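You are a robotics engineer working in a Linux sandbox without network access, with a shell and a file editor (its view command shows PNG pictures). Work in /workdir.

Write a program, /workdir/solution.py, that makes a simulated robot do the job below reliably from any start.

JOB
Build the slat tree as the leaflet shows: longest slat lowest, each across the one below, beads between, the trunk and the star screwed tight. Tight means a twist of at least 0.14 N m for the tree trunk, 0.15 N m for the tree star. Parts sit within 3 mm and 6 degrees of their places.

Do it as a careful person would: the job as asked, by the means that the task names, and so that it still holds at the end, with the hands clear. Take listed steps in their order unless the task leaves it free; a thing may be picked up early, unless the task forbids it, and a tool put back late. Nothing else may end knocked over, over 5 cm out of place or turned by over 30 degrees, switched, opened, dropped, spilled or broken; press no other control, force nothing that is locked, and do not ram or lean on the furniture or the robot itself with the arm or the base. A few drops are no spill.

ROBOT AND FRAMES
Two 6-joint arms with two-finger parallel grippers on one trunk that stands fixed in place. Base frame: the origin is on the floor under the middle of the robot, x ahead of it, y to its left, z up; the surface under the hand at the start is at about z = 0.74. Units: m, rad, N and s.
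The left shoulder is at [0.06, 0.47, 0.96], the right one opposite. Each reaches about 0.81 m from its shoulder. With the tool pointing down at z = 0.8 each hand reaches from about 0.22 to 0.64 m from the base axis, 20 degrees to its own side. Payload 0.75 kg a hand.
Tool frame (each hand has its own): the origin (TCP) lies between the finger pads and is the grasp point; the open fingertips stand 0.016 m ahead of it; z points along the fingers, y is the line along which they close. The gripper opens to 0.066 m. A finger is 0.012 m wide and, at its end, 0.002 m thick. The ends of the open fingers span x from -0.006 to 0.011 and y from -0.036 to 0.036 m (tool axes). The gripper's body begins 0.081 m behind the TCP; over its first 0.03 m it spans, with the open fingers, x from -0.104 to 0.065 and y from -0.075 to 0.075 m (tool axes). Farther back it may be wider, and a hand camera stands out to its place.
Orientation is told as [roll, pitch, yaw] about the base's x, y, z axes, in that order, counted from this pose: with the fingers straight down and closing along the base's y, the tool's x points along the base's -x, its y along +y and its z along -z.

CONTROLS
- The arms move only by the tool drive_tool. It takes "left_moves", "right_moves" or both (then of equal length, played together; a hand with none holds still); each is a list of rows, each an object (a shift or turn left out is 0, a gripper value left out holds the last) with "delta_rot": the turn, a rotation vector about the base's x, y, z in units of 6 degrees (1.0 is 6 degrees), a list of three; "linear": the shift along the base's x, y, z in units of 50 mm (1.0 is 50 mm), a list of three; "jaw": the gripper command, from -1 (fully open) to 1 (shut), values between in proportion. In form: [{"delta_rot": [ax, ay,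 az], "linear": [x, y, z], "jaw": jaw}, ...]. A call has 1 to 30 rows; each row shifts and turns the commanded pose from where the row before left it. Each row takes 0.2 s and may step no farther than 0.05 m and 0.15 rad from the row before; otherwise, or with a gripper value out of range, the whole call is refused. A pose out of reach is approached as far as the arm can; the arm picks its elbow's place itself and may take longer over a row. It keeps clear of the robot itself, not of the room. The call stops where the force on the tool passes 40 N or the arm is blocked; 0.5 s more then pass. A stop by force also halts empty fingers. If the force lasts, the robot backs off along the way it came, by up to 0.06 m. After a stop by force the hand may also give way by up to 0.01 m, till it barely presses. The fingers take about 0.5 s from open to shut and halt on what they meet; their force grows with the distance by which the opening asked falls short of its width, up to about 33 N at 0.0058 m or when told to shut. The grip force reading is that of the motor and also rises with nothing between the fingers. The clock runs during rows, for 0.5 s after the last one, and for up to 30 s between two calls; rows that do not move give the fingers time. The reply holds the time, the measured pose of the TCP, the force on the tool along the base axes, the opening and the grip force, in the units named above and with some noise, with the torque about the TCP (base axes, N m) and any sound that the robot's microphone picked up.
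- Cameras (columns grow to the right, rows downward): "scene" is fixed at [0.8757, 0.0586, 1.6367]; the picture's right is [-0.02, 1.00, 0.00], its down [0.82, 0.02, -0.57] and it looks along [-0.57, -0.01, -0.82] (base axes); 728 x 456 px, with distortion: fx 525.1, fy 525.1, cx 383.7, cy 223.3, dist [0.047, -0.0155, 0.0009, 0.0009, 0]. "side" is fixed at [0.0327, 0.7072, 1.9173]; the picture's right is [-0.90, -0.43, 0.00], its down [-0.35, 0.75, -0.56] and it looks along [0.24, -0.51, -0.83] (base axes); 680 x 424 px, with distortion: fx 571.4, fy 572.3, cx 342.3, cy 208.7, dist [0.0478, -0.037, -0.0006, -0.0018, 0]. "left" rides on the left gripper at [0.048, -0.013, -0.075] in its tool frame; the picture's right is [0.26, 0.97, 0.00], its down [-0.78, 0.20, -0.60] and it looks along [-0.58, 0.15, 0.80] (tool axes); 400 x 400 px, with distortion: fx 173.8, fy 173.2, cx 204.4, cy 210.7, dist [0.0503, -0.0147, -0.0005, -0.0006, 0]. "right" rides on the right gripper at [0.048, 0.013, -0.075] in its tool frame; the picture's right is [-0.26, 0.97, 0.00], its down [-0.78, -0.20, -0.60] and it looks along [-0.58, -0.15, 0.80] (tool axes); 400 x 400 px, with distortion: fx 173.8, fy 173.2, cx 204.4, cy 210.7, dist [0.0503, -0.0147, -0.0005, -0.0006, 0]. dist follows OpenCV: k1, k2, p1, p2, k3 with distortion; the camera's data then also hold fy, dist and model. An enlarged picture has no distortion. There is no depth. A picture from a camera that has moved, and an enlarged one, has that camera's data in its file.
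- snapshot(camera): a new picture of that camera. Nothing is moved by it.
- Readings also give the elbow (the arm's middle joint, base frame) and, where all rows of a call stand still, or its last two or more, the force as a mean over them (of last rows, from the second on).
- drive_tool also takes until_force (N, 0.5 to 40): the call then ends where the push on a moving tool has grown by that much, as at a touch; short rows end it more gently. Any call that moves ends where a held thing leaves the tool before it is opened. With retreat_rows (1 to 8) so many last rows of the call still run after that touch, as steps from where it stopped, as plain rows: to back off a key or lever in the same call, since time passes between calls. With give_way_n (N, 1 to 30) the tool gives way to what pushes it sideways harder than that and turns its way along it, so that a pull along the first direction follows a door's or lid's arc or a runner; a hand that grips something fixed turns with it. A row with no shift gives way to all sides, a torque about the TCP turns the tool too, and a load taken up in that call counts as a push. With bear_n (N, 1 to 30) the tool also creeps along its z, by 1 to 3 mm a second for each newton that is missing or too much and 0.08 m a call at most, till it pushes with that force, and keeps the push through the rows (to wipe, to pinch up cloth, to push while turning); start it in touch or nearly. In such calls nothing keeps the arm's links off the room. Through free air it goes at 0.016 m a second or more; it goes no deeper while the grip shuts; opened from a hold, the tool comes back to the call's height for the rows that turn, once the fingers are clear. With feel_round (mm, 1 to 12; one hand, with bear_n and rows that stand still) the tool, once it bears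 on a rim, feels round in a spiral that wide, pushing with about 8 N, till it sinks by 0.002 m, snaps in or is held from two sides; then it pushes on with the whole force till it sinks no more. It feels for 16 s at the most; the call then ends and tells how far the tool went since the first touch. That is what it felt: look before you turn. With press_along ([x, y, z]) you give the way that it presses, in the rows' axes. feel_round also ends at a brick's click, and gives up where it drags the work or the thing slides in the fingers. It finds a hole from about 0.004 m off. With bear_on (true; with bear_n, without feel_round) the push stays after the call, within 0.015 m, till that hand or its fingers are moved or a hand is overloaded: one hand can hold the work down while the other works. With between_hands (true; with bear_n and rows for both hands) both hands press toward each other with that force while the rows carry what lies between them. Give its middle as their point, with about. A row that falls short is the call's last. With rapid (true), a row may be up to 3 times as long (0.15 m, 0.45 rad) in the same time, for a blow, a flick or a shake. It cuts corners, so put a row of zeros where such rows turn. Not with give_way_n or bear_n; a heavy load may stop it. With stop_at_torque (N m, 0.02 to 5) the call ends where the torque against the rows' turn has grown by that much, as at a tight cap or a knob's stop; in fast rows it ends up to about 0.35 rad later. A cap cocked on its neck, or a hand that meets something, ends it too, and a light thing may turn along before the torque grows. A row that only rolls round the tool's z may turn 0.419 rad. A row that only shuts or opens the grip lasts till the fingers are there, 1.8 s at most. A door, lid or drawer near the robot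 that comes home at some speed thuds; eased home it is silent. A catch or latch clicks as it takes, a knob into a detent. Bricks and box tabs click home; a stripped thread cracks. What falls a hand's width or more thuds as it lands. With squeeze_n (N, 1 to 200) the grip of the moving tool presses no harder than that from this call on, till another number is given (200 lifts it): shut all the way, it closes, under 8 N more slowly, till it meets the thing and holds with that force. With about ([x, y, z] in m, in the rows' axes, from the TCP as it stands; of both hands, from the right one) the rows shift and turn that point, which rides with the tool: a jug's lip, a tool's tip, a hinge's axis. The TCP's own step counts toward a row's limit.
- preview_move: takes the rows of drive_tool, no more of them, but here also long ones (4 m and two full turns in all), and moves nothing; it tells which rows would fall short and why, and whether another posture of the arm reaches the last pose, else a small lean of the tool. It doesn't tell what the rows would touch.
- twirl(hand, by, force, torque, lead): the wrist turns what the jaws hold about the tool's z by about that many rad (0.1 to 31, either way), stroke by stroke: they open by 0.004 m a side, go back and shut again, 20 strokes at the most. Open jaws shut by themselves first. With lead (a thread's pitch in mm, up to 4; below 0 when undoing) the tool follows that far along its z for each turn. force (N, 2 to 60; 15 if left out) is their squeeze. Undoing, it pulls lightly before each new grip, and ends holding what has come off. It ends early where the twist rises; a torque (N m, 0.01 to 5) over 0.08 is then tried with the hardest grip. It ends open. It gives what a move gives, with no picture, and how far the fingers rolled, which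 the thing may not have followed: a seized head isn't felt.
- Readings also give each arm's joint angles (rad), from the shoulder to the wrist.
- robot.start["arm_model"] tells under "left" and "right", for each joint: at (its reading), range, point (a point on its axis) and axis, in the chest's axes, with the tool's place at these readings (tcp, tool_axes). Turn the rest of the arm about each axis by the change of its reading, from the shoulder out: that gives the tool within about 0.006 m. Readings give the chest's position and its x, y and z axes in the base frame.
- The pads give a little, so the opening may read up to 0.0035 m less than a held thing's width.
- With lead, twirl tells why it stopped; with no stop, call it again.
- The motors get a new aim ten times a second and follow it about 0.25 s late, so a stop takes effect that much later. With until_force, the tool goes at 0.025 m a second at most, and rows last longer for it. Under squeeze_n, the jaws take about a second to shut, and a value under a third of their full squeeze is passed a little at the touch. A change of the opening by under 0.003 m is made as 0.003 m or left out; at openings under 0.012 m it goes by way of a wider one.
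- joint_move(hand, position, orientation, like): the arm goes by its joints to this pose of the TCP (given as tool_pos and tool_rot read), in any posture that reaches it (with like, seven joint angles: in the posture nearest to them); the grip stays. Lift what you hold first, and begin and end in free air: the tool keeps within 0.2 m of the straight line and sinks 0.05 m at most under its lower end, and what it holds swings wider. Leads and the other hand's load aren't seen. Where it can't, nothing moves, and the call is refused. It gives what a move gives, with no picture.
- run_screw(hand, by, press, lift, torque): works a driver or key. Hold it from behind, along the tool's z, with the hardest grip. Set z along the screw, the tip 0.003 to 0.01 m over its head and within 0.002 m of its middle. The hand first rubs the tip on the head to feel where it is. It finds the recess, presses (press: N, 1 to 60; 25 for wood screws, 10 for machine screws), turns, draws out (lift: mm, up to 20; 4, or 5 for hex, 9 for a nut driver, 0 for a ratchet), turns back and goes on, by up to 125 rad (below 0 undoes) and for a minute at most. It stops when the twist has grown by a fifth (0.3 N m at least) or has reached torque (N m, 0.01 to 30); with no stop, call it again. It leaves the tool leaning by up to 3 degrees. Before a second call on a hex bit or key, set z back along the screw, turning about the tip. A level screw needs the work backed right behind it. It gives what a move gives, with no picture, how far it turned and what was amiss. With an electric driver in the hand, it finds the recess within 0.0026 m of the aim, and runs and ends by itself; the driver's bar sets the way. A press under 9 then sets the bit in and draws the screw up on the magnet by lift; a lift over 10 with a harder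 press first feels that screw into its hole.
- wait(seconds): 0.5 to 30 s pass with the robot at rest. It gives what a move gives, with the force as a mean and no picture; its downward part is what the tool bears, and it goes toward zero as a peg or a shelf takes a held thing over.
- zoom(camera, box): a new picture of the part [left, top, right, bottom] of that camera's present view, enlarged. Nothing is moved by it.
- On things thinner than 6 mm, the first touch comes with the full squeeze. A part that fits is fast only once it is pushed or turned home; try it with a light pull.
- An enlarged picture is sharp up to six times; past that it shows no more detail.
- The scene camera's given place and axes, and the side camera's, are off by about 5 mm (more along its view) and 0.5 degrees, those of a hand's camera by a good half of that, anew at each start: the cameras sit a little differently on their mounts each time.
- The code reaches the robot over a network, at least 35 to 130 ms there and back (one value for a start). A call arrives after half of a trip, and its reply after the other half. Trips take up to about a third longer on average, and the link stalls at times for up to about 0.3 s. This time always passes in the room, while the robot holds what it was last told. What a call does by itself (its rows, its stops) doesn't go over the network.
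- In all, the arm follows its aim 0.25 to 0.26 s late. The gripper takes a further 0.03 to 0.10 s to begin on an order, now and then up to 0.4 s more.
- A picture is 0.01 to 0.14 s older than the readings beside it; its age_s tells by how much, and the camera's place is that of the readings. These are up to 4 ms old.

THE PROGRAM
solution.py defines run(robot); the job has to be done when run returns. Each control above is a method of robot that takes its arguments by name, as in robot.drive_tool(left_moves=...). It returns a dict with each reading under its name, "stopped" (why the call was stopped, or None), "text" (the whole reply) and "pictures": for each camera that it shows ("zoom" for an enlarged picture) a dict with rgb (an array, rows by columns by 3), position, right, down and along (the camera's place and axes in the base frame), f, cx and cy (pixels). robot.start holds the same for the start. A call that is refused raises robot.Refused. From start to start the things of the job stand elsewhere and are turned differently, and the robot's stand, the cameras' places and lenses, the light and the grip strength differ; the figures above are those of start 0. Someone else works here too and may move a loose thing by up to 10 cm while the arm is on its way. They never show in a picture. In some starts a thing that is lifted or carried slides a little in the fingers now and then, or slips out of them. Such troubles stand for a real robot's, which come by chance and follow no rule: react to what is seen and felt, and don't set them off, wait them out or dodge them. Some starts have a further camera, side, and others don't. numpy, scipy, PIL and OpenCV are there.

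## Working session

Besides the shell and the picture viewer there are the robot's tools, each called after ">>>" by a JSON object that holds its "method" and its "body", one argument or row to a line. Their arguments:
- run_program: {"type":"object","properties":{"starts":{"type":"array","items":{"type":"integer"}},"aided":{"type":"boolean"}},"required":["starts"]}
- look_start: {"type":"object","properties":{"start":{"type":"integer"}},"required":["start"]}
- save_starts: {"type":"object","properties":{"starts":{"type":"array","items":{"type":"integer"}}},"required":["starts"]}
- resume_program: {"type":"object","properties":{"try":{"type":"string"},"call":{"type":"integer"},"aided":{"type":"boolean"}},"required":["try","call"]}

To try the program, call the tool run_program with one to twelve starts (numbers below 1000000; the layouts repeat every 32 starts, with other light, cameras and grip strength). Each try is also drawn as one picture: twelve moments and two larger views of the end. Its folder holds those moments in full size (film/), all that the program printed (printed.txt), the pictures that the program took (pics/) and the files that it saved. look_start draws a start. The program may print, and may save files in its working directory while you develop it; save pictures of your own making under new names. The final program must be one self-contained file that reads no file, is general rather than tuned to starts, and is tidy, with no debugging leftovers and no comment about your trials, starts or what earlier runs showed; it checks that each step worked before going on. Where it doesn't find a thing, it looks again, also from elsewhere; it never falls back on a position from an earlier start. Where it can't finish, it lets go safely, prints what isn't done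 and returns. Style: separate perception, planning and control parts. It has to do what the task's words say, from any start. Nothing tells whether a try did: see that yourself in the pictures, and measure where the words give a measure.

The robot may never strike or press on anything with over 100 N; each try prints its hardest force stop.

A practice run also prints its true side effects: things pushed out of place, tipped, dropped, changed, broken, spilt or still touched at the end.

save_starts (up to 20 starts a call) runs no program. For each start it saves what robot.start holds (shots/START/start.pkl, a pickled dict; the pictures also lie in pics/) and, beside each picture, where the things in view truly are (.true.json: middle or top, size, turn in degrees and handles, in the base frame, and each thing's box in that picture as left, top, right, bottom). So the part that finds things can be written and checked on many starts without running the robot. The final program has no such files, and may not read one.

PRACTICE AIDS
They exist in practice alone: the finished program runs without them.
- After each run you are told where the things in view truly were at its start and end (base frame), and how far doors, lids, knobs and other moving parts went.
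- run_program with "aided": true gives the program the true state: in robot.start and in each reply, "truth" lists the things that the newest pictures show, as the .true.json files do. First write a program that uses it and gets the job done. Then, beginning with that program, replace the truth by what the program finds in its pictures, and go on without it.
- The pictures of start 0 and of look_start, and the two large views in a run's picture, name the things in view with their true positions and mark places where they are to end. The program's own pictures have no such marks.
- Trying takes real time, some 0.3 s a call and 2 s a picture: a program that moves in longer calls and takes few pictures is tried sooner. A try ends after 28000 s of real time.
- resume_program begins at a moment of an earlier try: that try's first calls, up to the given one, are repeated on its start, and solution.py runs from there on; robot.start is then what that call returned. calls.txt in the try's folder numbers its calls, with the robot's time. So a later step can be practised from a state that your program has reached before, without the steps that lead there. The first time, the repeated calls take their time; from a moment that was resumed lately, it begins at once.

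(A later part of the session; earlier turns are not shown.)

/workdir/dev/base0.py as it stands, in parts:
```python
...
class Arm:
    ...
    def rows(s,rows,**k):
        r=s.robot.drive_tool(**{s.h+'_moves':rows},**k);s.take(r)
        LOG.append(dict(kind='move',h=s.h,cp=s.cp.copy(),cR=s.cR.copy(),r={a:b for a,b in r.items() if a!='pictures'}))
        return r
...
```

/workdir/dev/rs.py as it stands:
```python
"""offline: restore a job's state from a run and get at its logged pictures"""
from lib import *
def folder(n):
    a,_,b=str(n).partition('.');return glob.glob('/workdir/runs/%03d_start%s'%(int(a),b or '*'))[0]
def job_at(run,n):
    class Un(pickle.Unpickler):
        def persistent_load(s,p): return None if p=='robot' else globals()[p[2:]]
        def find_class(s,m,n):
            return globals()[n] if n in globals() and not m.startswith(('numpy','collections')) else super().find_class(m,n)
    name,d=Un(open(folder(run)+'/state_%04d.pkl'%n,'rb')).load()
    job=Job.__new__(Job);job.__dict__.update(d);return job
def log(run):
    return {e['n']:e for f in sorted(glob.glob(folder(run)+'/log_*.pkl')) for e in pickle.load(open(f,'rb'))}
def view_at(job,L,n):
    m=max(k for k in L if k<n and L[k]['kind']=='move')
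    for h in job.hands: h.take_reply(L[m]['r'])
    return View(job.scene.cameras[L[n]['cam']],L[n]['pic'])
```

>>> {"method": "run_program", "body": {
  "starts": [194,195,196,197,198,199,200,201,202,203,204,216],
  "aided": true
}}

```text
start 194: the program ran to its end; ended at 1471 s after 886 calls; force stops 0; side effects: none; picture: runs/041_start194/film.png
truly, at the start (base frame, m): cast stone base middle [0.414, -0.03, 0.758], turned -77.0 degrees; tree slat middle [0.31, 0.209, 0.745], turned -91.0 degrees; barrel bead middle [0.221, -0.105, 0.747], turned 161.0 degrees; tree slat middle [0.51, 0.198, 0.745], turned -87.0 degrees; barrel bead middle [0.274, -0.142, 0.747], turned -155.0 degrees; tree slat middle [0.19, 0.157, 0.745], turned -92.0 degrees; barrel bead middle [0.373, -0.269, 0.747], turned 34.0 degrees; tree slat middle [0.421, 0.24, 0.745], turned -96.0 degrees; barrel bead middle [0.33, -0.148, 0.747], turned -151.0 degrees; tree slat middle [0.238, 0.198, 0.745], turned -85.0 degrees; barrel bead middle [0.242, -0.227, 0.747], turned -97.0 degrees; tree slat middle [0.398, 0.106, 0.745], turned -120.0 degrees; tree trunk middle [0.446, -0.194, 0.838], turned -160.0 degrees; tree star middle [0.474, -0.269, 0.781], turned -70.0 degrees; leaflet middle [0.654, 0.085, 0.873], turned -87.0 degrees; trunk holder middle [0.46, -0.232, 0.748], turned -70.0 degrees
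truly, at the end (base frame, m): cast stone base middle [0.339, -0.042, 0.758], turned -68.0 degrees; tree slat middle [0.339, -0.042, 0.805], turned 138.0 degrees; barrel bead middle [0.339, -0.042, 0.921], turned -128.0 degrees; tree slat middle [0.339, -0.042, 0.831], turned -134.0 degrees; barrel bead middle [0.339, -0.042, 0.844], turned -175.0 degrees; tree slat middle [0.339, -0.043, 0.857], turned 135.0 degrees; barrel bead middle [0.339, -0.043, 0.895], turned 75.0 degrees; tree slat middle [0.339, -0.043, 0.882], turned 45.0 degrees; barrel bead middle [0.339, -0.043, 0.818], turned -48.0 degrees; tree slat middle [0.339, -0.043, 0.908], turned 135.0 degrees; barrel bead middle [0.339, -0.042, 0.869], turned -158.0 degrees; tree slat middle [0.339, -0.043, 0.934], turned -133.0 degrees; tree trunk middle [0.339, -0.042, 0.858], turned 4.0 degrees; tree star middle [0.339, -0.042, 0.973], turned -28.0 degrees; ring quarter middle [0.226, -0.435, 0.749], turned -92.0 degrees; ring quarter middle [0.331, -0.435, 0.749], turned -88.0 degrees
To thread slat 3: the slat was out of reach
The tree is built.
calls 886 sim 1468 real 2197 cpu 130

start 195: the program ran to its end; ended at 1338 s after 835 calls; force stops 0; side effects: none; picture: runs/041_start195/film.png
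truly, at the start (base frame, m): cast stone base middle [0.437, 0.06, 0.758], turned -148.0 degrees; tree slat middle [0.413, 0.256, 0.745], turned -92.0 degrees; barrel bead middle [0.406, -0.038, 0.747], turned -168.0 degrees; tree slat middle [0.595, 0.14, 0.745], turned -104.0 degrees; barrel bead middle [0.29, -0.062, 0.747], turned 147.0 degrees; tree slat middle [0.278, 0.199, 0.745], turned -100.0 degrees; barrel bead middle [0.467, -0.058, 0.747], turned 175.0 degrees; tree slat middle [0.53, 0.25, 0.745], turned -91.0 degrees; barrel bead middle [0.426, -0.112, 0.747], turned 146.0 degrees; tree slat middle [0.339, 0.256, 0.745], turned -87.0 degrees; barrel bead middle [0.46, -0.241, 0.747], turned -53.0 degrees; tree slat middle [0.472, 0.247, 0.745], turned -59.0 degrees; tree trunk middle [0.556, -0.157, 0.838], turned 178.0 degrees; tree star middle [0.553, -0.237, 0.781], turned -92.0 degrees; trunk holder middle [0.554, -0.197, 0.748], turned -92.0 degrees; ring quarter middle [0.326, -0.385, 0.749], turned -92.0 degrees
truly, at the end (base frame, m): cast stone base middle [0.318, -0.033, 0.758], turned -173.0 degrees; tree slat middle [0.318, -0.033, 0.805], turned 132.0 degrees; barrel bead middle [0.318, -0.033, 0.921], turned -169.0 degrees; tree slat middle [0.317, -0.033, 0.831], turned -136.0 degrees; barrel bead middle [0.318, -0.033, 0.818], turned 157.0 degrees; tree slat middle [0.318, -0.033, 0.857], turned 133.0 degrees; barrel bead middle [0.318, -0.033, 0.869], turned 166.0 degrees; tree slat middle [0.318, -0.032, 0.882], turned -136.0 degrees; barrel bead middle [0.318, -0.033, 0.844], turned 164.0 degrees; tree slat middle [0.318, -0.033, 0.908], turned 131.0 degrees; barrel bead middle [0.318, -0.033, 0.895], turned -38.0 degrees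; tree slat middle [0.317, -0.033, 0.934], turned 43.0 degrees; tree trunk middle [0.318, -0.033, 0.858], turned -165.0 degrees; tree star middle [0.318, -0.033, 0.973], turned -22.0 degrees; ring quarter middle [0.326, -0.385, 0.749], turned -92.0 degrees; ring quarter middle [0.431, -0.385, 0.749], turned -88.0 degrees
To set the base within reach: the bead is not where it was
The tree is built.
calls 835 sim 1336 real 1940 cpu 114

start 196: the program ran to its end; ended at 1457 s after 888 calls; force stops 0; side effects: none; picture: runs/041_start196/film.png
truly, at the start (base frame, m): cast stone base middle [0.308, -0.024, 0.758], turned -102.0 degrees; tree slat middle [0.408, 0.215, 0.745], turned -88.0 degrees; barrel bead middle [0.398, -0.036, 0.747], turned 55.0 degrees; tree slat middle [0.575, 0.282, 0.745], turned -88.0 degrees; barrel bead middle [0.443, -0.066, 0.747], turned 45.0 degrees; tree slat middle [0.285, 0.181, 0.745], turned -94.0 degrees; barrel bead middle [0.428, -0.111, 0.747], turned 146.0 degrees; tree slat middle [0.532, 0.273, 0.745], turned -91.0 degrees; barrel bead middle [0.395, -0.223, 0.747], turned -170.0 degrees; tree slat middle [0.337, 0.202, 0.745], turned -91.0 degrees; barrel bead middle [0.408, -0.163, 0.747], turned -161.0 degrees; tree slat middle [0.453, 0.259, 0.745], turned -91.0 degrees; tree trunk middle [0.519, -0.098, 0.838], turned -157.0 degrees; tree star middle [0.55, -0.171, 0.781], turned -67.0 degrees; trunk holder middle [0.535, -0.134, 0.748], turned -67.0 degrees; ring quarter middle [0.326, -0.385, 0.749], turned -92.0 degrees
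truly, at the end (base frame, m): cast stone base middle [0.339, -0.038, 0.758], turned -116.0 degrees; tree slat middle [0.339, -0.039, 0.805], turned 138.0 degrees; barrel bead middle [0.338, -0.039, 0.921], turned -2.0 degrees; tree slat middle [0.339, -0.039, 0.831], turned -132.0 degrees; barrel bead middle [0.339, -0.039, 0.818], turned 31.0 degrees; tree slat middle [0.339, -0.039, 0.856], turned 139.0 degrees; barrel bead middle [0.339, -0.039, 0.844], turned 104.0 degrees; tree slat middle [0.339, -0.039, 0.882], turned -131.0 degrees; barrel bead middle [0.338, -0.039, 0.895], turned -146.0 degrees; tree slat middle [0.338, -0.038, 0.908], turned 139.0 degrees; barrel bead middle [0.339, -0.039, 0.869], turned -141.0 degrees; tree slat middle [0.338, -0.039, 0.934], turned 48.0 degrees; tree trunk middle [0.339, -0.038, 0.858], turned -103.0 degrees; tree star middle [0.339, -0.038, 0.973], turned -30.0 degrees; ring quarter middle [0.326, -0.385, 0.749], turned -92.0 degrees; ring quarter middle [0.431, -0.385, 0.749], turned -88.0 degrees
To put the trunk on the base: the base is not where it was
The tree is built.
calls 888 sim 1454 real 2279 cpu 121

start 197: the program ran to its end; ended at 1720 s after 1039 calls; force stops 0; side effects: none; picture: runs/041_start197/film.png
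truly, at the start (base frame, m): cast stone base middle [0.391, 0.109, 0.758], turned 140.0 degrees; tree slat middle [0.369, 0.332, 0.745], turned -94.0 degrees; barrel bead middle [0.271, 0.012, 0.747], turned 168.0 degrees; tree slat middle [0.526, 0.356, 0.745], turned -86.0 degrees; barrel bead middle [0.395, -0.025, 0.747], turned -154.0 degrees; tree slat middle [0.253, 0.225, 0.745], turned -85.0 degrees; barrel bead middle [0.3, -0.066, 0.747], turned 156.0 degrees; tree slat middle [0.471, 0.363, 0.745], turned -86.0 degrees; barrel bead middle [0.334, -0.005, 0.747], turned -21.0 degrees; tree slat middle [0.311, 0.305, 0.745], turned -97.0 degrees; barrel bead middle [0.242, -0.097, 0.747], turned -148.0 degrees; tree slat middle [0.434, 0.233, 0.745], turned -115.0 degrees; tree trunk middle [0.493, -0.06, 0.838], turned 167.0 degrees; tree star middle [0.476, -0.138, 0.781], turned -103.0 degrees; trunk holder middle [0.484, -0.099, 0.748], turned -103.0 degrees; ring quarter middle [0.381, -0.285, 0.749], turned -88.0 degrees
truly, at the end (base frame, m): cast stone base middle [0.339, -0.075, 0.758], turned 130.0 degrees; tree slat middle [0.339, -0.075, 0.805], turned 132.0 degrees; barrel bead middle [0.338, -0.075, 0.818], turned 149.0 degrees; tree slat middle [0.339, -0.075, 0.831], turned 44.0 degrees; barrel bead middle [0.339, -0.075, 0.87], turned -131.0 degrees; tree slat middle [0.339, -0.075, 0.857], turned 133.0 degrees; barrel bead middle [0.339, -0.075, 0.896], turned 164.0 degrees; tree slat middle [0.339, -0.075, 0.883], turned -137.0 degrees; barrel bead middle [0.339, -0.075, 0.844], turned 130.0 degrees; tree slat middle [0.339, -0.076, 0.909], turned 132.0 degrees; barrel bead middle [0.339, -0.076, 0.922], turned 86.0 degrees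; tree slat middle [0.339, -0.075, 0.935], turned 43.0 degrees; tree trunk middle [0.339, -0.075, 0.858], turned -93.0 degrees; tree star middle [0.339, -0.075, 0.974], turned -62.0 degrees; ring quarter middle [0.276, -0.285, 0.749], turned -92.0 degrees; ring quarter middle [0.381, -0.285, 0.749], turned -88.0 degrees
To thread slat 6: the slat is not where it was
The tree is built.
calls 1039 sim 1714 real 2494 cpu 160

start 198: the program ran to its end; ended at 1405 s after 892 calls; force stops 0; side effects: none; picture: runs/041_start198/film.png
truly, at the start (base frame, m): cast stone base middle [0.409, 0.044, 0.758], turned -100.0 degrees; tree slat middle [0.369, 0.256, 0.745], turned -94.0 degrees; barrel bead middle [0.28, 0.02, 0.747], turned 147.0 degrees; tree slat middle [0.526, 0.269, 0.745], turned -92.0 degrees; barrel bead middle [0.384, -0.11, 0.747], turned 178.0 degrees; tree slat middle [0.228, 0.241, 0.745], turned -92.0 degrees; barrel bead middle [0.281, -0.128, 0.747], turned -151.0 degrees; tree slat middle [0.475, 0.239, 0.745], turned -90.0 degrees; barrel bead middle [0.365, -0.222, 0.747], turned 150.0 degrees; tree slat middle [0.294, 0.149, 0.745], turned -103.0 degrees; barrel bead middle [0.354, -0.266, 0.747], turned 144.0 degrees; tree slat middle [0.424, 0.257, 0.745], turned -81.0 degrees; tree trunk middle [0.442, -0.125, 0.838], turned -177.0 degrees; tree star middle [0.446, -0.205, 0.781], turned -87.0 degrees; trunk holder middle [0.444, -0.165, 0.748], turned -87.0 degrees; ring quarter middle [0.381, -0.385, 0.749], turned -88.0 degrees
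truly, at the end (base frame, m): cast stone base middle [0.337, -0.036, 0.758], turned -110.0 degrees; tree slat middle [0.338, -0.037, 0.805], turned 140.0 degrees; barrel bead middle [0.337, -0.037, 0.921], turned -90.0 degrees; tree slat middle [0.337, -0.037, 0.831], turned 50.0 degrees; barrel bead middle [0.337, -0.037, 0.895], turned 91.0 degrees; tree slat middle [0.337, -0.037, 0.857], turned 141.0 degrees; barrel bead middle [0.338, -0.037, 0.818], turned -158.0 degrees; tree slat middle [0.337, -0.037, 0.882], turned 50.0 degrees; barrel bead middle [0.337, -0.037, 0.844], turned -156.0 degrees; tree slat middle [0.337, -0.037, 0.908], turned 137.0 degrees; barrel bead middle [0.337, -0.036, 0.869], turned -179.0 degrees; tree slat middle [0.337, -0.036, 0.934], turned 49.0 degrees; tree trunk middle [0.337, -0.036, 0.858], turned -20.0 degrees; tree star middle [0.337, -0.036, 0.973], turned -28.0 degrees; ring quarter middle [0.276, -0.385, 0.749], turned -92.0 degrees; ring quarter middle [0.381, -0.385, 0.749], turned -88.0 degrees
To thread bead 1: the bead is not where it was
The tree is built.
calls 892 sim 1400 real 2180 cpu 133

start 199: the program ran to its end; ended at 1395 s after 879 calls; force stops 0; side effects: none; picture: runs/041_start199/film.png
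truly, at the start (base frame, m): cast stone base middle [0.439, 0.083, 0.758], turned -100.0 degrees; tree slat middle [0.466, 0.25, 0.745], turned -89.0 degrees; barrel bead middle [0.477, -0.071, 0.747], turned -161.0 degrees; tree slat middle [0.652, 0.226, 0.745], turned -92.0 degrees; barrel bead middle [0.613, -0.008, 0.747], turned -44.0 degrees; tree slat middle [0.339, 0.239, 0.745], turned -87.0 degrees; barrel bead middle [0.456, -0.148, 0.747], turned -42.0 degrees; tree slat middle [0.575, 0.128, 0.745], turned -113.0 degrees; barrel bead middle [0.47, -0.217, 0.747], turned 165.0 degrees; tree slat middle [0.395, 0.236, 0.745], turned 75.0 degrees; barrel bead middle [0.33, -0.204, 0.747], turned 92.0 degrees; tree slat middle [0.549, 0.238, 0.745], turned -84.0 degrees; tree trunk middle [0.61, -0.127, 0.838], turned 158.0 degrees; tree star middle [0.58, -0.201, 0.781], turned -112.0 degrees; trunk holder middle [0.595, -0.164, 0.748], turned -112.0 degrees
truly, at the end (base frame, m): cast stone base middle [0.348, -0.054, 0.758], turned -119.0 degrees; tree slat middle [0.348, -0.053, 0.805], turned 146.0 degrees; barrel bead middle [0.348, -0.053, 0.818], turned -152.0 degrees; tree slat middle [0.348, -0.053, 0.831], turned -124.0 degrees; barrel bead middle [0.348, -0.053, 0.921], turned -43.0 degrees; tree slat middle [0.348, -0.053, 0.857], turned 146.0 degrees; barrel bead middle [0.348, -0.053, 0.844], turned -76.0 degrees; tree slat middle [0.348, -0.053, 0.882], turned -123.0 degrees; barrel bead middle [0.348, -0.053, 0.895], turned 158.0 degrees; tree slat middle [0.348, -0.053, 0.908], turned -34.0 degrees; barrel bead middle [0.348, -0.053, 0.869], turned 54.0 degrees; tree slat middle [0.348, -0.053, 0.934], turned -124.0 degrees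; tree trunk middle [0.348, -0.054, 0.858], turned -171.0 degrees; tree star middle [0.348, -0.054, 0.973], turned 145.0 degrees; ring quarter middle [0.376, -0.385, 0.749], turned -92.0 degrees
To thread bead 3: the right hand was stopped: stopped in row 5 (right hand): the held thing left the tool; the commanded pose is now the measured one
The tree is built.
calls 879 sim 1393 real 2130 cpu 124

start 200: the program ran to its end; ended at 1561 s after 974 calls; force stops 0; side effects: none; picture: runs/041_start200/film.png
truly, at the start (base frame, m): cast stone base middle [0.399, -0.002, 0.758], turned -12.0 degrees; tree slat middle [0.357, 0.207, 0.745], turned -86.0 degrees; barrel bead middle [0.298, -0.037, 0.747], turned -57.0 degrees; tree slat middle [0.554, 0.145, 0.745], turned -88.0 degrees; barrel bead middle [0.438, -0.162, 0.747], turned -169.0 degrees; tree slat middle [0.258, 0.109, 0.745], turned 89.0 degrees; barrel bead middle [0.41, -0.261, 0.747], turned 173.0 degrees; tree slat middle [0.487, 0.132, 0.745], turned -93.0 degrees; barrel bead middle [0.249, -0.199, 0.747], turned 159.0 degrees; tree slat middle [0.309, 0.2, 0.745], turned -87.0 degrees; barrel bead middle [0.397, -0.316, 0.747], turned -170.0 degrees; tree slat middle [0.427, 0.187, 0.745], turned -85.0 degrees; tree trunk middle [0.52, -0.07, 0.838], turned -175.0 degrees; tree star middle [0.527, -0.149, 0.781], turned -85.0 degrees; trunk holder middle [0.523, -0.11, 0.748], turned -85.0 degrees; ring quarter middle [0.381, -0.435, 0.749], turned -88.0 degrees
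truly, at the end (base frame, m): cast stone base middle [0.334, -0.044, 0.758], turned -17.0 degrees; tree slat middle [0.334, -0.044, 0.805], turned 139.0 degrees; barrel bead middle [0.334, -0.044, 0.921], turned -154.0 degrees; tree slat middle [0.335, -0.044, 0.831], turned -132.0 degrees; barrel bead middle [0.334, -0.044, 0.818], turned -139.0 degrees; tree slat middle [0.334, -0.044, 0.856], turned 138.0 degrees; barrel bead middle [0.334, -0.044, 0.869], turned -159.0 degrees; tree slat middle [0.334, -0.044, 0.882], turned -131.0 degrees; barrel bead middle [0.334, -0.044, 0.844], turned 76.0 degrees; tree slat middle [0.334, -0.044, 0.908], turned 137.0 degrees; barrel bead middle [0.334, -0.044, 0.895], turned -153.0 degrees; tree slat middle [0.334, -0.044, 0.934], turned 49.0 degrees; tree trunk middle [0.334, -0.044, 0.858], turned -165.0 degrees; tree star middle [0.334, -0.044, 0.973], turned -26.0 degrees; ring quarter middle [0.276, -0.435, 0.749], turned -92.0 degrees; ring quarter middle [0.381, -0.435, 0.749], turned -88.0 degrees
To set the base within reach: the base slipped out of the right hand
To thread slat 2: the slat slipped out of the left hand
The tree is built.
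calls 974 sim 1558 real 2389 cpu 144

start 201: the program ran to its end; ended at 1566 s after 940 calls; force stops 0; side effects: none; picture: runs/041_start201/film.png
truly, at the start (base frame, m): cast stone base middle [0.493, 0.083, 0.758], turned -164.0 degrees; tree slat middle [0.429, 0.276, 0.745], turned -89.0 degrees; barrel bead middle [0.347, -0.023, 0.747], turned -178.0 degrees; tree slat middle [0.593, 0.312, 0.745], turned -84.0 degrees; barrel bead middle [0.429, -0.039, 0.747], turned 167.0 degrees; tree slat middle [0.304, 0.296, 0.745], turned -83.0 degrees; barrel bead middle [0.286, -0.07, 0.747], turned -167.0 degrees; tree slat middle [0.529, 0.343, 0.745], turned -84.0 degrees; barrel bead middle [0.422, -0.179, 0.747], turned 160.0 degrees; tree slat middle [0.366, 0.268, 0.745], turned -79.0 degrees; barrel bead middle [0.329, -0.162, 0.747], turned 178.0 degrees; tree slat middle [0.472, 0.279, 0.745], turned -92.0 degrees; tree trunk middle [0.549, -0.064, 0.838], turned -178.0 degrees; tree star middle [0.552, -0.144, 0.781], turned -88.0 degrees; trunk holder middle [0.551, -0.104, 0.748], turned -88.0 degrees; ring quarter middle [0.326, -0.335, 0.749], turned -92.0 degrees
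truly, at the end (base frame, m): cast stone base middle [0.379, -0.093, 0.758], turned 160.0 degrees; tree slat middle [0.378, -0.093, 0.805], turned 73.0 degrees; barrel bead middle [0.378, -0.093, 0.844], turned -176.0 degrees; tree slat middle [0.379, -0.093, 0.831], turned -17.0 degrees; barrel bead middle [0.378, -0.093, 0.921], turned 149.0 degrees; tree slat middle [0.378, -0.093, 0.857], turned 74.0 degrees; barrel bead middle [0.378, -0.093, 0.869], turned -179.0 degrees; tree slat middle [0.379, -0.093, 0.882], turned 162.0 degrees; barrel bead middle [0.379, -0.093, 0.818], turned 159.0 degrees; tree slat middle [0.378, -0.093, 0.908], turned 72.0 degrees; barrel bead middle [0.379, -0.093, 0.895], turned -177.0 degrees; tree slat middle [0.378, -0.093, 0.934], turned 163.0 degrees; tree trunk middle [0.379, -0.093, 0.858], turned -174.0 degrees; tree star middle [0.379, -0.093, 0.973], turned -45.0 degrees; ring quarter middle [0.326, -0.335, 0.749], turned -92.0 degrees; ring quarter middle [0.431, -0.335, 0.749], turned -88.0 degrees
The tree is built.
calls 940 sim 1563 real 2383 cpu 127

start 202: the program ran to its end; ended at 1512 s after 919 calls; force stops 0; side effects: none; picture: runs/041_start202/film.png
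truly, at the start (base frame, m): cast stone base middle [0.563, 0.094, 0.758], turned 129.0 degrees; tree slat middle [0.476, 0.279, 0.745], turned -92.0 degrees; barrel bead middle [0.349, 0.026, 0.747], turned -180.0 degrees; tree slat middle [0.637, 0.3, 0.745], turned -92.0 degrees; barrel bead middle [0.471, -0.051, 0.747], turned -38.0 degrees; tree slat middle [0.351, 0.227, 0.745], turned -89.0 degrees; barrel bead middle [0.466, -0.097, 0.747], turned -165.0 degrees; tree slat middle [0.594, 0.247, 0.745], turned -91.0 degrees; barrel bead middle [0.386, -0.084, 0.747], turned -169.0 degrees; tree slat middle [0.418, 0.227, 0.745], turned -98.0 degrees; barrel bead middle [0.356, -0.224, 0.747], turned 35.0 degrees; tree slat middle [0.539, 0.26, 0.745], turned -74.0 degrees; tree trunk middle [0.545, -0.048, 0.838], turned -168.0 degrees; tree star middle [0.562, -0.127, 0.781], turned -78.0 degrees; trunk holder middle [0.554, -0.088, 0.748], turned -78.0 degrees; ring quarter middle [0.376, -0.335, 0.749], turned -92.0 degrees
truly, at the end (base frame, m): cast stone base middle [0.37, -0.063, 0.758], turned 98.0 degrees; tree slat middle [0.371, -0.063, 0.805], turned 149.0 degrees; barrel bead middle [0.37, -0.063, 0.921], turned -180.0 degrees; tree slat middle [0.371, -0.063, 0.831], turned -120.0 degrees; barrel bead middle [0.37, -0.063, 0.895], turned -61.0 degrees; tree slat middle [0.37, -0.063, 0.856], turned 149.0 degrees; barrel bead middle [0.37, -0.063, 0.818], turned -156.0 degrees; tree slat middle [0.37, -0.063, 0.882], turned -121.0 degrees; barrel bead middle [0.371, -0.063, 0.869], turned -147.0 degrees; tree slat middle [0.371, -0.063, 0.908], turned 147.0 degrees; barrel bead middle [0.371, -0.063, 0.844], turned 79.0 degrees; tree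 slat middle [0.37, -0.063, 0.934], turned -122.0 degrees; tree trunk middle [0.37, -0.063, 0.858], turned -145.0 degrees; tree star middle [0.37, -0.063, 0.973], turned 146.0 degrees; ring quarter middle [0.376, -0.335, 0.749], turned -92.0 degrees; ring quarter middle [0.481, -0.335, 0.749], turned -88.0 degrees
To set the base within reach: the base is not where it was
The tree is built.
calls 919 sim 1508 real 2275 cpu 143

start 203: the program ran to its end; ended at 1382 s after 861 calls; force stops 0; side effects: none; picture: runs/041_start203/film.png
truly, at the start (base frame, m): cast stone base middle [0.392, -0.035, 0.758], turned -121.0 degrees; tree slat middle [0.416, 0.15, 0.745], turned -89.0 degrees; barrel bead middle [0.393, -0.131, 0.747], turned 177.0 degrees; tree slat middle [0.588, 0.188, 0.745], turned -100.0 degrees; barrel bead middle [0.393, -0.183, 0.747], turned -165.0 degrees; tree slat middle [0.268, 0.096, 0.745], turned -89.0 degrees; barrel bead middle [0.297, -0.269, 0.747], turned -176.0 degrees; tree slat middle [0.522, 0.104, 0.745], turned -88.0 degrees; barrel bead middle [0.344, -0.2, 0.747], turned -3.0 degrees; tree slat middle [0.355, 0.096, 0.745], turned -80.0 degrees; barrel bead middle [0.36, -0.32, 0.747], turned 41.0 degrees; tree slat middle [0.47, 0.12, 0.745], turned -75.0 degrees; tree trunk middle [0.513, -0.197, 0.838], turned 170.0 degrees; tree star middle [0.5, -0.276, 0.781], turned -100.0 degrees; trunk holder middle [0.507, -0.237, 0.748], turned -100.0 degrees; leaflet middle [0.771, -0.018, 0.873], turned -85.0 degrees
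truly, at the end (base frame, m): cast stone base middle [0.334, -0.045, 0.758], turned -132.0 degrees; tree slat middle [0.333, -0.044, 0.805], turned 128.0 degrees; barrel bead middle [0.334, -0.044, 0.818], turned 160.0 degrees; tree slat middle [0.333, -0.044, 0.831], turned -142.0 degrees; barrel bead middle [0.333, -0.044, 0.844], turned -151.0 degrees; tree slat middle [0.333, -0.044, 0.857], turned 127.0 degrees; barrel bead middle [0.334, -0.044, 0.895], turned -178.0 degrees; tree slat middle [0.333, -0.044, 0.882], turned -142.0 degrees; barrel bead middle [0.333, -0.044, 0.869], turned -6.0 degrees; tree slat middle [0.333, -0.044, 0.908], turned -53.0 degrees; barrel bead middle [0.333, -0.044, 0.921], turned 62.0 degrees; tree slat middle [0.333, -0.044, 0.934], turned -142.0 degrees; tree trunk middle [0.334, -0.045, 0.858], turned -170.0 degrees; tree star middle [0.333, -0.045, 0.973], turned -33.0 degrees; ring quarter middle [0.326, -0.485, 0.749], turned -92.0 degrees; trunk holder middle [0.506, -0.237, 0.748], turned -99.0 degrees
To put the trunk on the base: the base is not where it was
The tree is built.
calls 861 sim 1379 real 2057 cpu 119

start 204: the program ran to its end; ended at 1309 s after 806 calls; force stops 0; side effects: none; picture: runs/041_start204/film.png
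truly, at the start (base frame, m): cast stone base middle [0.401, 0.001, 0.758], turned 18.0 degrees; tree slat middle [0.469, 0.202, 0.745], turned -86.0 degrees; barrel bead middle [0.401, -0.154, 0.747], turned -156.0 degrees; tree slat middle [0.636, 0.201, 0.745], turned -86.0 degrees; barrel bead middle [0.442, -0.113, 0.747], turned -179.0 degrees; tree slat middle [0.316, 0.177, 0.745], turned -86.0 degrees; barrel bead middle [0.515, -0.087, 0.747], turned 180.0 degrees; tree slat middle [0.572, 0.206, 0.745], turned -87.0 degrees; barrel bead middle [0.48, -0.165, 0.747], turned 169.0 degrees; tree slat middle [0.367, 0.141, 0.745], turned -95.0 degrees; barrel bead middle [0.351, -0.16, 0.747], turned -52.0 degrees; tree slat middle [0.522, 0.216, 0.745], turned -88.0 degrees; tree trunk middle [0.555, -0.165, 0.838], turned -146.0 degrees; tree star middle [0.599, -0.231, 0.781], turned -56.0 degrees; trunk holder middle [0.577, -0.198, 0.748], turned -56.0 degrees; ring quarter middle [0.376, -0.435, 0.749], turned -92.0 degrees
truly, at the end (base frame, m): cast stone base middle [0.337, -0.048, 0.758], turned 13.0 degrees; tree slat middle [0.337, -0.048, 0.805], turned 141.0 degrees; barrel bead middle [0.337, -0.048, 0.869], turned -153.0 degrees; tree slat middle [0.337, -0.048, 0.831], turned -128.0 degrees; barrel bead middle [0.337, -0.048, 0.844], turned -173.0 degrees; tree slat middle [0.337, -0.048, 0.857], turned 142.0 degrees; barrel bead middle [0.337, -0.048, 0.895], turned -167.0 degrees; tree slat middle [0.337, -0.048, 0.882], turned -128.0 degrees; barrel bead middle [0.337, -0.048, 0.921], turned -168.0 degrees; tree slat middle [0.337, -0.048, 0.908], turned 142.0 degrees; barrel bead middle [0.337, -0.048, 0.818], turned 6.0 degrees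; tree slat middle [0.337, -0.048, 0.934], turned -127.0 degrees; tree trunk middle [0.337, -0.048, 0.858], turned -130.0 degrees; tree star middle [0.337, -0.048, 0.973], turned -10.0 degrees; ring quarter middle [0.376, -0.435, 0.749], turned -92.0 degrees; ring quarter middle [0.481, -0.436, 0.749], turned -88.0 degrees
The tree is built.
calls 806 sim 1305 real 2100 cpu 119

start 216: the program ran to its end; ended at 1534 s after 957 calls; force stops 0; side effects: none; picture: runs/041_start216/film.png
truly, at the start (base frame, m): cast stone base middle [0.479, 0.035, 0.758], turned -13.0 degrees; tree slat middle [0.464, 0.31, 0.745], turned -82.0 degrees; barrel bead middle [0.504, -0.13, 0.747], turned 64.0 degrees; tree slat middle [0.629, 0.26, 0.745], turned -94.0 degrees; barrel bead middle [0.397, -0.062, 0.747], turned 47.0 degrees; tree slat middle [0.33, 0.325, 0.745], turned -83.0 degrees; barrel bead middle [0.48, -0.176, 0.747], turned -150.0 degrees; tree slat middle [0.572, 0.279, 0.745], turned -98.0 degrees; barrel bead middle [0.399, -0.138, 0.747], turned -176.0 degrees; tree slat middle [0.396, 0.259, 0.745], turned -98.0 degrees; barrel bead middle [0.383, -0.213, 0.747], turned -67.0 degrees; tree slat middle [0.521, 0.29, 0.745], turned -94.0 degrees; tree trunk middle [0.608, -0.062, 0.838], turned 174.0 degrees; tree star middle [0.599, -0.142, 0.781], turned -96.0 degrees; ring quarter middle [0.376, -0.335, 0.749], turned -92.0 degrees; trunk holder middle [0.603, -0.102, 0.748], turned -96.0 degrees
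truly, at the end (base frame, m): cast stone base middle [0.342, -0.054, 0.758], turned -35.0 degrees; tree slat middle [0.343, -0.054, 0.805], turned 143.0 degrees; barrel bead middle [0.342, -0.054, 0.869], turned 78.0 degrees; tree slat middle [0.342, -0.054, 0.831], turned -126.0 degrees; barrel bead middle [0.342, -0.054, 0.921], turned 42.0 degrees; tree slat middle [0.343, -0.054, 0.857], turned 145.0 degrees; barrel bead middle [0.342, -0.054, 0.895], turned -153.0 degrees; tree slat middle [0.342, -0.054, 0.882], turned -125.0 degrees; barrel bead middle [0.342, -0.054, 0.818], turned 160.0 degrees; tree slat middle [0.342, -0.054, 0.908], turned 142.0 degrees; barrel bead middle [0.342, -0.054, 0.844], turned -45.0 degrees; tree slat middle [0.342, -0.054, 0.934], turned 53.0 degrees; tree trunk middle [0.342, -0.054, 0.858], turned 172.0 degrees; tree star middle [0.342, -0.054, 0.973], turned -20.0 degrees; ring quarter middle [0.376, -0.335, 0.749], turned -92.0 degrees; ring quarter middle [0.481, -0.335, 0.749], turned -88.0 degrees
To set the base within reach: the bead is not where it was
The tree is built.
calls 957 sim 1531 real 2170 cpu 129
```

```bash
cd /workdir; for d in runs/041_*; do echo $d sq $(grep -c "  square" $d/trace.txt) $(grep measure_slats $d/trace.txt | tail -1 | cut -d' ' -f4-); done; grep -v "^ *[0-9]* *[0-9]* *\. \|again\|press " runs/041_start197/trace.txt | tail -130 | cut -c1-170
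```

```text
runs/041_start194 sq 0 1468 measure_slats -1.4/-1.4 -2.3/-0.9 -2.3/0.0 -2.8/-0.6 -1.4/1.5
runs/041_start195 sq 0 1336 measure_slats 1.9/1.9 1.4/-0.4 1.7/0.2 -0.8/-2.5 1.5/2.3
runs/041_start196 sq 0 1454 measure_slats -0.2/-0.2 0.3/0.5 1.0/0.7 0.8/-0.2 -0.8/-1.6
runs/041_start197 sq 2 measure_slats 2.1/2.1 0.8/-1.3 1.4/0.6 -0.2/-1.6 2.2/2.4
runs/041_start198 sq 0 1400 measure_slats -0.1/-0.1 1.1/1.2 -0.2/-1.3 -2.0/-1.9 -2.0/0.0
runs/041_start199 sq 1 1393 measure_slats -0.4/-0.4 0.4/0.8 1.0/0.6 -0.2/-1.2 0.7/0.9
runs/041_start200 sq 2 1558 measure_slats 0.1/0.1 -0.2/-0.3 0.1/0.3 -1.8/-1.9 0.6/2.4
runs/041_start201 sq 1 1563 measure_slats 0.2/0.2 0.9/0.7 -1.0/-1.9 -0.7/0.3 1.1/1.8
runs/041_start202 sq 1 1508 measure_slats 1.1/1.1 -0.0/-1.1 0.6/0.6 -1.3/-1.9 -1.2/0.1
runs/041_start203 sq 1 1379 measure_slats 0.0/0.0 -1.3/-1.4 0.1/1.4 -0.8/-0.9 -0.1/0.7
runs/041_start204 sq 0 1305 measure_slats 0.9/0.9 0.5/-0.4 0.7/0.2 0.5/-0.2 1.9/1.3
runs/041_start216 sq 1 1531 measure_slats 0.5/0.5 1.2/0.7 1.4/0.2 -1.3/-2.6 -0.6/0.7
 626  1046    holds (True, 0.0191)
 629  1048    = ('gap 19.1', 'in hand', '[-0.1  0.3 -0.1]', '[-0.1 -0.3  0.1]')
 629  1048   thread left trunk 0.005
 643  1064    line_up (True, '[-0.2 -0.1 -4.4]')
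 650  1071    enter (True, '[ 0.5  0.  -9.5]')
 659  1089  add_layer
 659  1089   pick G(left slat115 lean50 off0 c0.44)
 668  1106    holds (True, 0.0229)
 671  1108    = ('gap 22.9', 'in hand', '[ 0.4  0.1 -0.5]', '[ 0.3  0.2 -0.2]')
 671  1108   thread left trunk 0.005
 686  1129    line_up (True, '[-0.3 -0.6 -5. ]')
 699  1143    enter (True, '[ 0.6 -1.  -7.2]')
 708  1160  add_layer
 709  1165   pick G(right bead lean15 off0 c0.13)
 719  1185    holds (True, 0.0202)
 722  1187    = ('gap 20.2', 'in hand', '[0.3 0.  0.5]', '[ 0.2 -0.3 -0.1]')
 722  1187   thread right trunk 0.005
 725  1192      REFIT base 1.2mm 0.2deg
 725  1192      REFIT trunk 0.2mm 0.1deg
 737  1208    line_up (True, '[ 0.6  1.  -2.4]')
 745  1216    enter (True, '[-0.4  0.7 -7. ]')
 753  1231  add_layer
 754  1238   pick G(left slat90 lean-35 off0 c0.31)
 763  1251    holds (True, 0.0227)
 766  1253      REFIT slat90 1.3mm 6.4deg
 766  1253    = ('gap 22.7', 'in hand', '[0.6 1.2 0.3]', '[-4.3  2.8 -3.8]')
 766  1253   thread left trunk 0.005
 769  1262      REFIT slat90 1.3mm 0.8deg
 769  1262      REFIT slat90 0.5mm 3.0deg
 776  1267      REFIT slat90 0.7mm 3.7deg
 781  1276    line_up (True, '[-0.   0.  -1.7]')
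 788  1283    enter (True, '[ -0.2   1.4 -11.2]')
 795  1297     REFIT bead 0.7mm 6.4deg
 795  1297     REFIT bead 1.0mm 1.6deg
 796  1297  add_layer
 797  1304   pick G(right bead lean0 off0 c0.00)
 807  1322    holds (True, 0.0202)
 810  1324    = ('gap 20.2', 'in hand', '[-0.7 -0.2 -1. ]', '[ 0.3  0.4 -0. ]')
 810  1324   thread right trunk 0.005
 812  1330      REFIT bead 2.4mm 1.6deg
 819  1336      REFIT trunk 0.3mm 0.2deg
 823  1343    line_up (True, '[ 0.1  0.1 -4. ]')
 829  1349    enter (True, '[-0.  -0.5 -9.1]')
 834  1360     REFIT slat165 0.8mm 0.2deg
 835  1360  add_layer
 836  1366   pick G(left slat65 lean50 off0 c0.44)
 841  1377    SETBACK the slat is not where it was
 841  1377  recover 1
 843  1388    locate_tree
 845  1388    inspect_top
 855  1388    = holder(3,4) base(3,4) slat140(3,3) slat90(3,3) slat190(3,3) slat115(3,3) slat165(3,3) bead(3,4) bead(3,4) bead(3,4) bead(3,4) bead(3,4) star(3,4) trunk(3,
 855  1388  add_layer
 856  1399   pick G(left slat65 lean50 off0 c0.44)
 865  1415    holds (True, 0.0229)
 868  1417    = ('gap 22.9', 'in hand', '[ 0.  -0.   0.5]', '[-0.6 -0.7  0.9]')
 868  1417   thread left trunk 0.005
 882  1440    line_up (True, '[ 0.6 -0.3 -5.2]')
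 893  1451    enter (True, '[  0.3  -0.2 -10.1]')
 900  1460  check_slats
 903  1460     REFIT trunk 0.1mm 0.1deg
 903  1460   measure_slats 2.1/2.1 1.0/-1.1 1.2/0.2 0.7/-0.4 1.2/0.5
 903  1460  set_star
 904  1469   pick G(right star lean0 off0 c0.00)
 913  1484    holds (True, 0.0112)
 916  1486    = ('gap 11.2', 'in hand', '[ 0.3 -0.1 -0.1]', '[-0.1 -0.4  0.3]')
 916  1486   thread right trunk 0.0025
 920  1496      REFIT base 0.2mm 0.1deg
 926  1502      REFIT slat115 0.3mm 0.4deg
 932  1511    line_up (True, '[ 0.2  0.1 -5.4]')
 939  1518      REFIT slat90 0.7mm 0.5deg
 939  1518    enter (True, '[-0.   0.1 -5.1]')
 942  1523   hold_down left base -1.31 0.977
 946  1530      REFIT base 3.9mm 4.3deg
 955  1553   roll 4.95 False 0.04 q6 2.50
 956  1554   stroke (False, -0.03, 'q6 2.50', 'z 179.0')
 956  1554  screw_star
 956  1554   regrip G(right star lean0 off0 c0.00) base 3.14
 959  1558    roll -3.14 False 0.0 q6 -0.64
 961  1560    holds (True, 0.0113)
 963  1568   roll 3.04 False 0.02 q6 2.40
 964  1570   stroke (False, -0.01, 'q6 2.41', 'z 177.7')
 964  1570   regrip G(right star lean0 off0 c0.00) base 3.14
 967  1575    roll -3.14 False -0.01 q6 -0.73
 970  1578    holds (True, 0.0112)
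 972  1587   roll 3.14 False 0.02 q6 2.40
 973  1588   stroke (False, 0.0, 'q6 2.40', 'z 177.2')
 973  1588   regrip G(right star lean0 off0 c0.00) base 3.14
 976  1593    roll -3.14 False -0.04 q6 -0.74
 979  1596    holds (True, 0.0113)
 981  1605   roll 3.14 False 0.04 q6 2.40
 982  1606   stroke (False, 0.03, 'q6 2.40', 'z 176.7')
 982  1606   regrip G(right star lean0 off0 c0.00) base 3.14
 985  1611    roll -3.14 False 0.0 q6 -0.75
 987  1612    holds (True, 0.0112)
 989  1621   roll 3.15 False 0.05 q6 2.40
 990  1623   stroke (False, 0.02, 'q6 2.41', 'z 176.1')
 990  1623   regrip G(right star lean0 off0 c0.00) base 3.14
 993  1628    roll -3.14 False 0.02 q6 -0.73
 995  1630    holds (True, 0.0113)
 997  1638   roll 3.14 False 0.06 q6 2.41
 998  1640   stroke (False, 0.0, 'q6 2.41', 'z 175.6')
 998  1640   regrip G(right star lean0 off0 c0.00) base 3.14
1001  1644    roll -3.14 False 0.0 q6 -0.74
1004  1647    holds (True, 0.0113)
1006  1656   roll 3.14 False 0.0 q6 2.41
1007  1658   stroke (False, -0.02, 'q6 2.41', 'z 175.2')
1007  1658   regrip G(right star lean0 off0 c0.00) base 3.14
1010  1663    roll -3.14 False -0.02 q6 -0.73
1013  1666    holds (True, 0.0113)
1015  1676   !! stopped in row 25 (right hand): the torque grew by the amount asked; the commanded pose is now the measured one []
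1015  1676   roll 3.14 True -0.02 q6 1.81
1019  1684   roll 0.04 False 0.08 q6 1.83
1020  1685   roll 0.04 False 0.06 q6 1.87
1021  1686   roll 0.04 False 0.12 q6 1.91
1022  1687   roll 0.04 False 0.17 q6 1.94
1023  1688   roll 0.04 False 0.21 q6 1.99
1024  1689   roll 0.04 False 0.23 q6 2.02
1025  1690   roll 0.04 False 0.27 q6 2.05
1026  1692   stroke (True, 0.17, 'q6 2.06', 'z 174.5')
1026  1692  check_tree
1033  1714   locate_tree
1035  1714      REFIT slat140 0.7mm 23.4deg
1035  1714      REFIT slat90 1.3mm 25.3deg
1035  1714      REFIT slat190 0.3mm 23.4deg
1035  1714      REFIT slat115 1.0mm 23.1deg
1035  1714      REFIT slat165 0.3mm 23.2deg
1035  1714      REFIT slat65 0.6mm 22.6deg
1035  1714   check_slats
1039  1714    measure_slats 2.1/2.1 0.8/-1.3 1.4/0.6 -0.2/-1.6 2.2/2.4
1039  1714  clear_hands
```

```bash
cd /workdir/dev; cat > z.py <<'E'
from rs import *
L=log('41.197');last=None
for n in sorted(L):
    e=L[n]
    if e['kind']=='pic' and e.get('truth'):
        s=sorted([(t['centre'][2],t['name'][-4:]) for t in e['truth'] if t['centre'][2]>.79 and abs(t['centre'][0]-.34)<.02 and abs(t['centre'][1]+.075)<.02 and t['name'][-4:] in('slat','bead','star')])
        s=' '.join('%d'%round(z*1000) for z,_ in s)
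        if s!=last and n>600: print(n,e['tag'],s)
        last=s
E
python z.py | tail -70
```

```text
635 thread 805 818 831 844 857 973
641 thread 805 818 831 844 857 967
649 thread 805 818 831 844 857 949
658 add_layer 805 818 831 844 857 870
674 thread 805 818 831 844 857 870 986
678 thread 805 818 831 844 857 870 965
683 thread 805 818 831 844 857 870 964
691 thread 805 818 831 844 857 870 959
698 thread 805 818 831 844 857 870 950
707 add_layer 805 818 831 844 857 870 883
728 thread 805 818 831 844 857 870 883 972
733 thread 805 818 831 844 857 870 883 968
744 thread 805 818 831 844 857 870 883 952
752 add_layer 805 818 831 844 857 870 882 895
773 thread 805 818 831 844 857 870 882 895 970
778 thread 805 818 831 844 857 870 882 895 964
787 thread 805 818 831 844 857 869 882 895 946
795 add_layer 805 818 831 844 857 869 882 895 908
816 thread 805 818 831 844 857 869 882 895 908 971
822 thread 805 818 831 844 857 869 882 895 908 967
828 thread 805 818 831 844 857 869 882 895 908 949
834 add_layer 805 818 831 844 857 869 882 895 908 921
875 thread 805 818 831 844 857 869 882 895 908 921 968
880 thread 805 818 831 844 857 869 882 895 908 921 962
892 thread 805 818 831 844 857 869 882 895 908 921 947
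899 add_layer 805 818 831 844 857 869 882 895 908 921 934
919 thread 805 818 831 844 857 869 882 895 908 921 934 1020
923 thread 805 818 831 844 857 869 882 895 908 921 934 999
929 thread 805 818 831 844 857 869 882 895 908 921 934 994
938 thread 805 818 831 844 857 869 882 895 908 921 934 980
945 hold_down 805 818 831 844 857 869 882 895 908 921 934 978
958 regrip 805 818 831 844 857 869 882 895 908 921 934 977
966 regrip 805 818 831 844 857 869 882 895 908 921 934 976
975 regrip 805 818 831 844 857 870 883 896 909 922 935 976
984 regrip 805 818 831 844 857 870 883 896 909 922 935 975
1000 regrip 805 818 831 844 857 870 883 896 909 922 935 974
```

```bash
cd /workdir/dev; cat > z.py <<'E'
from rs import *
import sys
for r in sys.argv[1:]:
  L=log(r);last=None;rows=[]
  for n in sorted(L):
    e=L[n]
    if e['kind']=='pic' and e.get('truth') and e['tag'] in('regrip','locate_tree','check_slats'):
        T=e['truth'];g=lambda nm:[(round(t['centre'][2]*1000,1),int(t['yaw'])) for t in T if t['name'].endswith(nm)]
        if not g('star') or g('star')[0][0]<900: continue
        s='base %s trunk %s star %s slats %s'%(g('base'),g('trunk'),g('star'),[x for x in sorted(g('slat'))][::5])
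        if s!=last: rows.append('%d %s %s'%(n,e['tag'],s))
        last=s
  print(r);print('\n'.join(rows[-(12 if len(sys.argv)==2 else 2):]))
E
python z.py 41.197; python z.py 41.194 41.195 41.196 41.198 41.199 41.200 41.201 41.202 41.203 41.204 41.216; cd ..; for d in runs/041_*; do echo $d $(grep -c " stroke " $d/trace.txt) $(grep "roll 0.04" $d/trace.txt | awk '{print $6}') $(grep " stroke " $d/trace.txt | tail -1 | cut -d'(' -f2); done
```

```text
41.197
958 regrip base [(758.0, 127)] trunk [(859.0, -72)] star [(977.0, 92)] slats [(805.0, 152), (934.0, 64)]
966 regrip base [(758.0, 127)] trunk [(859.0, -72)] star [(976.0, -83)] slats [(805.0, 152), (934.0, 64)]
975 regrip base [(758.0, 127)] trunk [(859.0, -72)] star [(976.0, 97)] slats [(805.0, 152), (935.0, 64)]
984 regrip base [(758.0, 128)] trunk [(859.0, -72)] star [(975.0, -82)] slats [(805.0, 153), (935.0, 64)]
992 regrip base [(758.0, 128)] trunk [(859.0, -71)] star [(975.0, 97)] slats [(805.0, 153), (935.0, 66)]
1000 regrip base [(758.0, 128)] trunk [(859.0, -71)] star [(974.0, -83)] slats [(805.0, 153), (935.0, 66)]
1009 regrip base [(758.0, 129)] trunk [(859.0, -71)] star [(974.0, 97)] slats [(805.0, 154), (935.0, 66)]
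1034 locate_tree base [(758.0, 130)] trunk [(858.0, -93)] star [(974.0, -62)] slats [(805.0, 132), (935.0, 43)]
41.194
863 regrip base [(758.0, -67)] trunk [(858.0, 9)] star [(974.0, 98)] slats [(805.0, 143), (934.0, -126)]
881 locate_tree base [(758.0, -68)] trunk [(858.0, 4)] star [(973.0, -28)] slats [(805.0, 138), (934.0, -133)]
41.195
812 regrip base [(758.0, -172)] trunk [(858.0, -162)] star [(974.0, 105)] slats [(805.0, 135), (934.0, 48)]
830 locate_tree base [(758.0, -173)] trunk [(858.0, -165)] star [(973.0, -22)] slats [(805.0, 132), (934.0, 43)]
41.196
865 regrip base [(758.0, -115)] trunk [(858.0, -102)] star [(974.0, 97)] slats [(805.0, 139), (934.0, 52)]
883 locate_tree base [(758.0, -116)] trunk [(858.0, -103)] star [(973.0, -30)] slats [(805.0, 138), (934.0, 48)]
41.198
867 regrip base [(758.0, -110)] trunk [(858.0, -14)] star [(974.0, 96)] slats [(805.0, 146), (934.0, 57)]
887 locate_tree base [(758.0, -110)] trunk [(858.0, -20)] star [(973.0, -28)] slats [(805.0, 140), (934.0, 49)]
41.199
859 regrip base [(758.0, -118)] trunk [(858.0, -166)] star [(974.0, -82)] slats [(805.0, 151), (934.0, -118)]
874 locate_tree base [(758.0, -119)] trunk [(858.0, -171)] star [(973.0, 145)] slats [(805.0, 146), (934.0, -124)]
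41.200
951 regrip base [(758.0, -16)] trunk [(858.0, -163)] star [(974.0, 102)] slats [(805.0, 141), (934.0, 52)]
969 locate_tree base [(758.0, -17)] trunk [(858.0, -165)] star [(973.0, -26)] slats [(805.0, 139), (934.0, 49)]
41.201
919 regrip base [(758.0, 160)] trunk [(858.0, -172)] star [(974.0, 88)] slats [(805.0, 75), (934.0, 166)]
936 locate_tree base [(758.0, 160)] trunk [(858.0, -174)] star [(973.0, -45)] slats [(805.0, 73), (934.0, 163)]
41.202
895 regrip base [(758.0, 98)] trunk [(858.0, -142)] star [(974.0, -87)] slats [(805.0, 151), (934.0, -117)]
914 locate_tree base [(758.0, 98)] trunk [(858.0, -145)] star [(973.0, 146)] slats [(805.0, 149), (934.0, -122)]
41.203
838 regrip base [(758.0, -131)] trunk [(858.0, -161)] star [(974.0, 100)] slats [(805.0, 137), (934.0, -132)]
857 locate_tree base [(758.0, -132)] trunk [(858.0, -170)] star [(973.0, -33)] slats [(805.0, 128), (934.0, -142)]
41.204
783 regrip base [(758.0, 13)] trunk [(858.0, -129)] star [(974.0, 97)] slats [(805.0, 142), (934.0, -125)]
802 locate_tree base [(758.0, 13)] trunk [(858.0, -130)] star [(973.0, -10)] slats [(805.0, 141), (934.0, -127)]
41.216
934 regrip base [(758.0, -35)] trunk [(858.0, 175)] star [(974.0, 101)] slats [(805.0, 146), (934.0, 57)]
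952 locate_tree base [(758.0, -35)] trunk [(858.0, 172)] star [(973.0, -20)] slats [(805.0, 143), (934.0, 53)]
runs/041_start194 8 0.18 0.25 True, 0.14, 'q6 1.46', 'z 174.7')
runs/041_start195 8 0.23 0.27 True, 0.18, 'q6 1.49', 'z 174.9')
runs/041_start196 8 0.17 0.25 True, 0.18, 'q6 1.49', 'z 174.7')
runs/041_start197 8 0.08 0.06 0.12 0.17 0.21 0.23 0.27 True, 0.17, 'q6 2.06', 'z 174.5')
runs/041_start198 8 0.23 0.31 True, 0.18, 'q6 1.44', 'z 174.5')
runs/041_start199 8 0.26 True, 0.14, 'q6 1.60', 'z 174.3')
runs/041_start200 9 0.2 0.29 True, 0.2, 'q6 1.51', 'z 175.0')
runs/041_start201 8 0.26 True, 0.07, 'q6 1.59', 'z 174.5')
runs/041_start202 8 0.21 0.21 0.25 True, 0.12, 'q6 1.49', 'z 173.8')
runs/041_start203 8 0.19 0.27 True, 0.18, 'q6 1.60', 'z 174.8')
runs/041_start204 8 0.15 0.28 True, 0.19, 'q6 1.16', 'z 173.6')
runs/041_start216 8 0.18 0.29 True, 0.2, 'q6 1.38', 'z 174.6')
```

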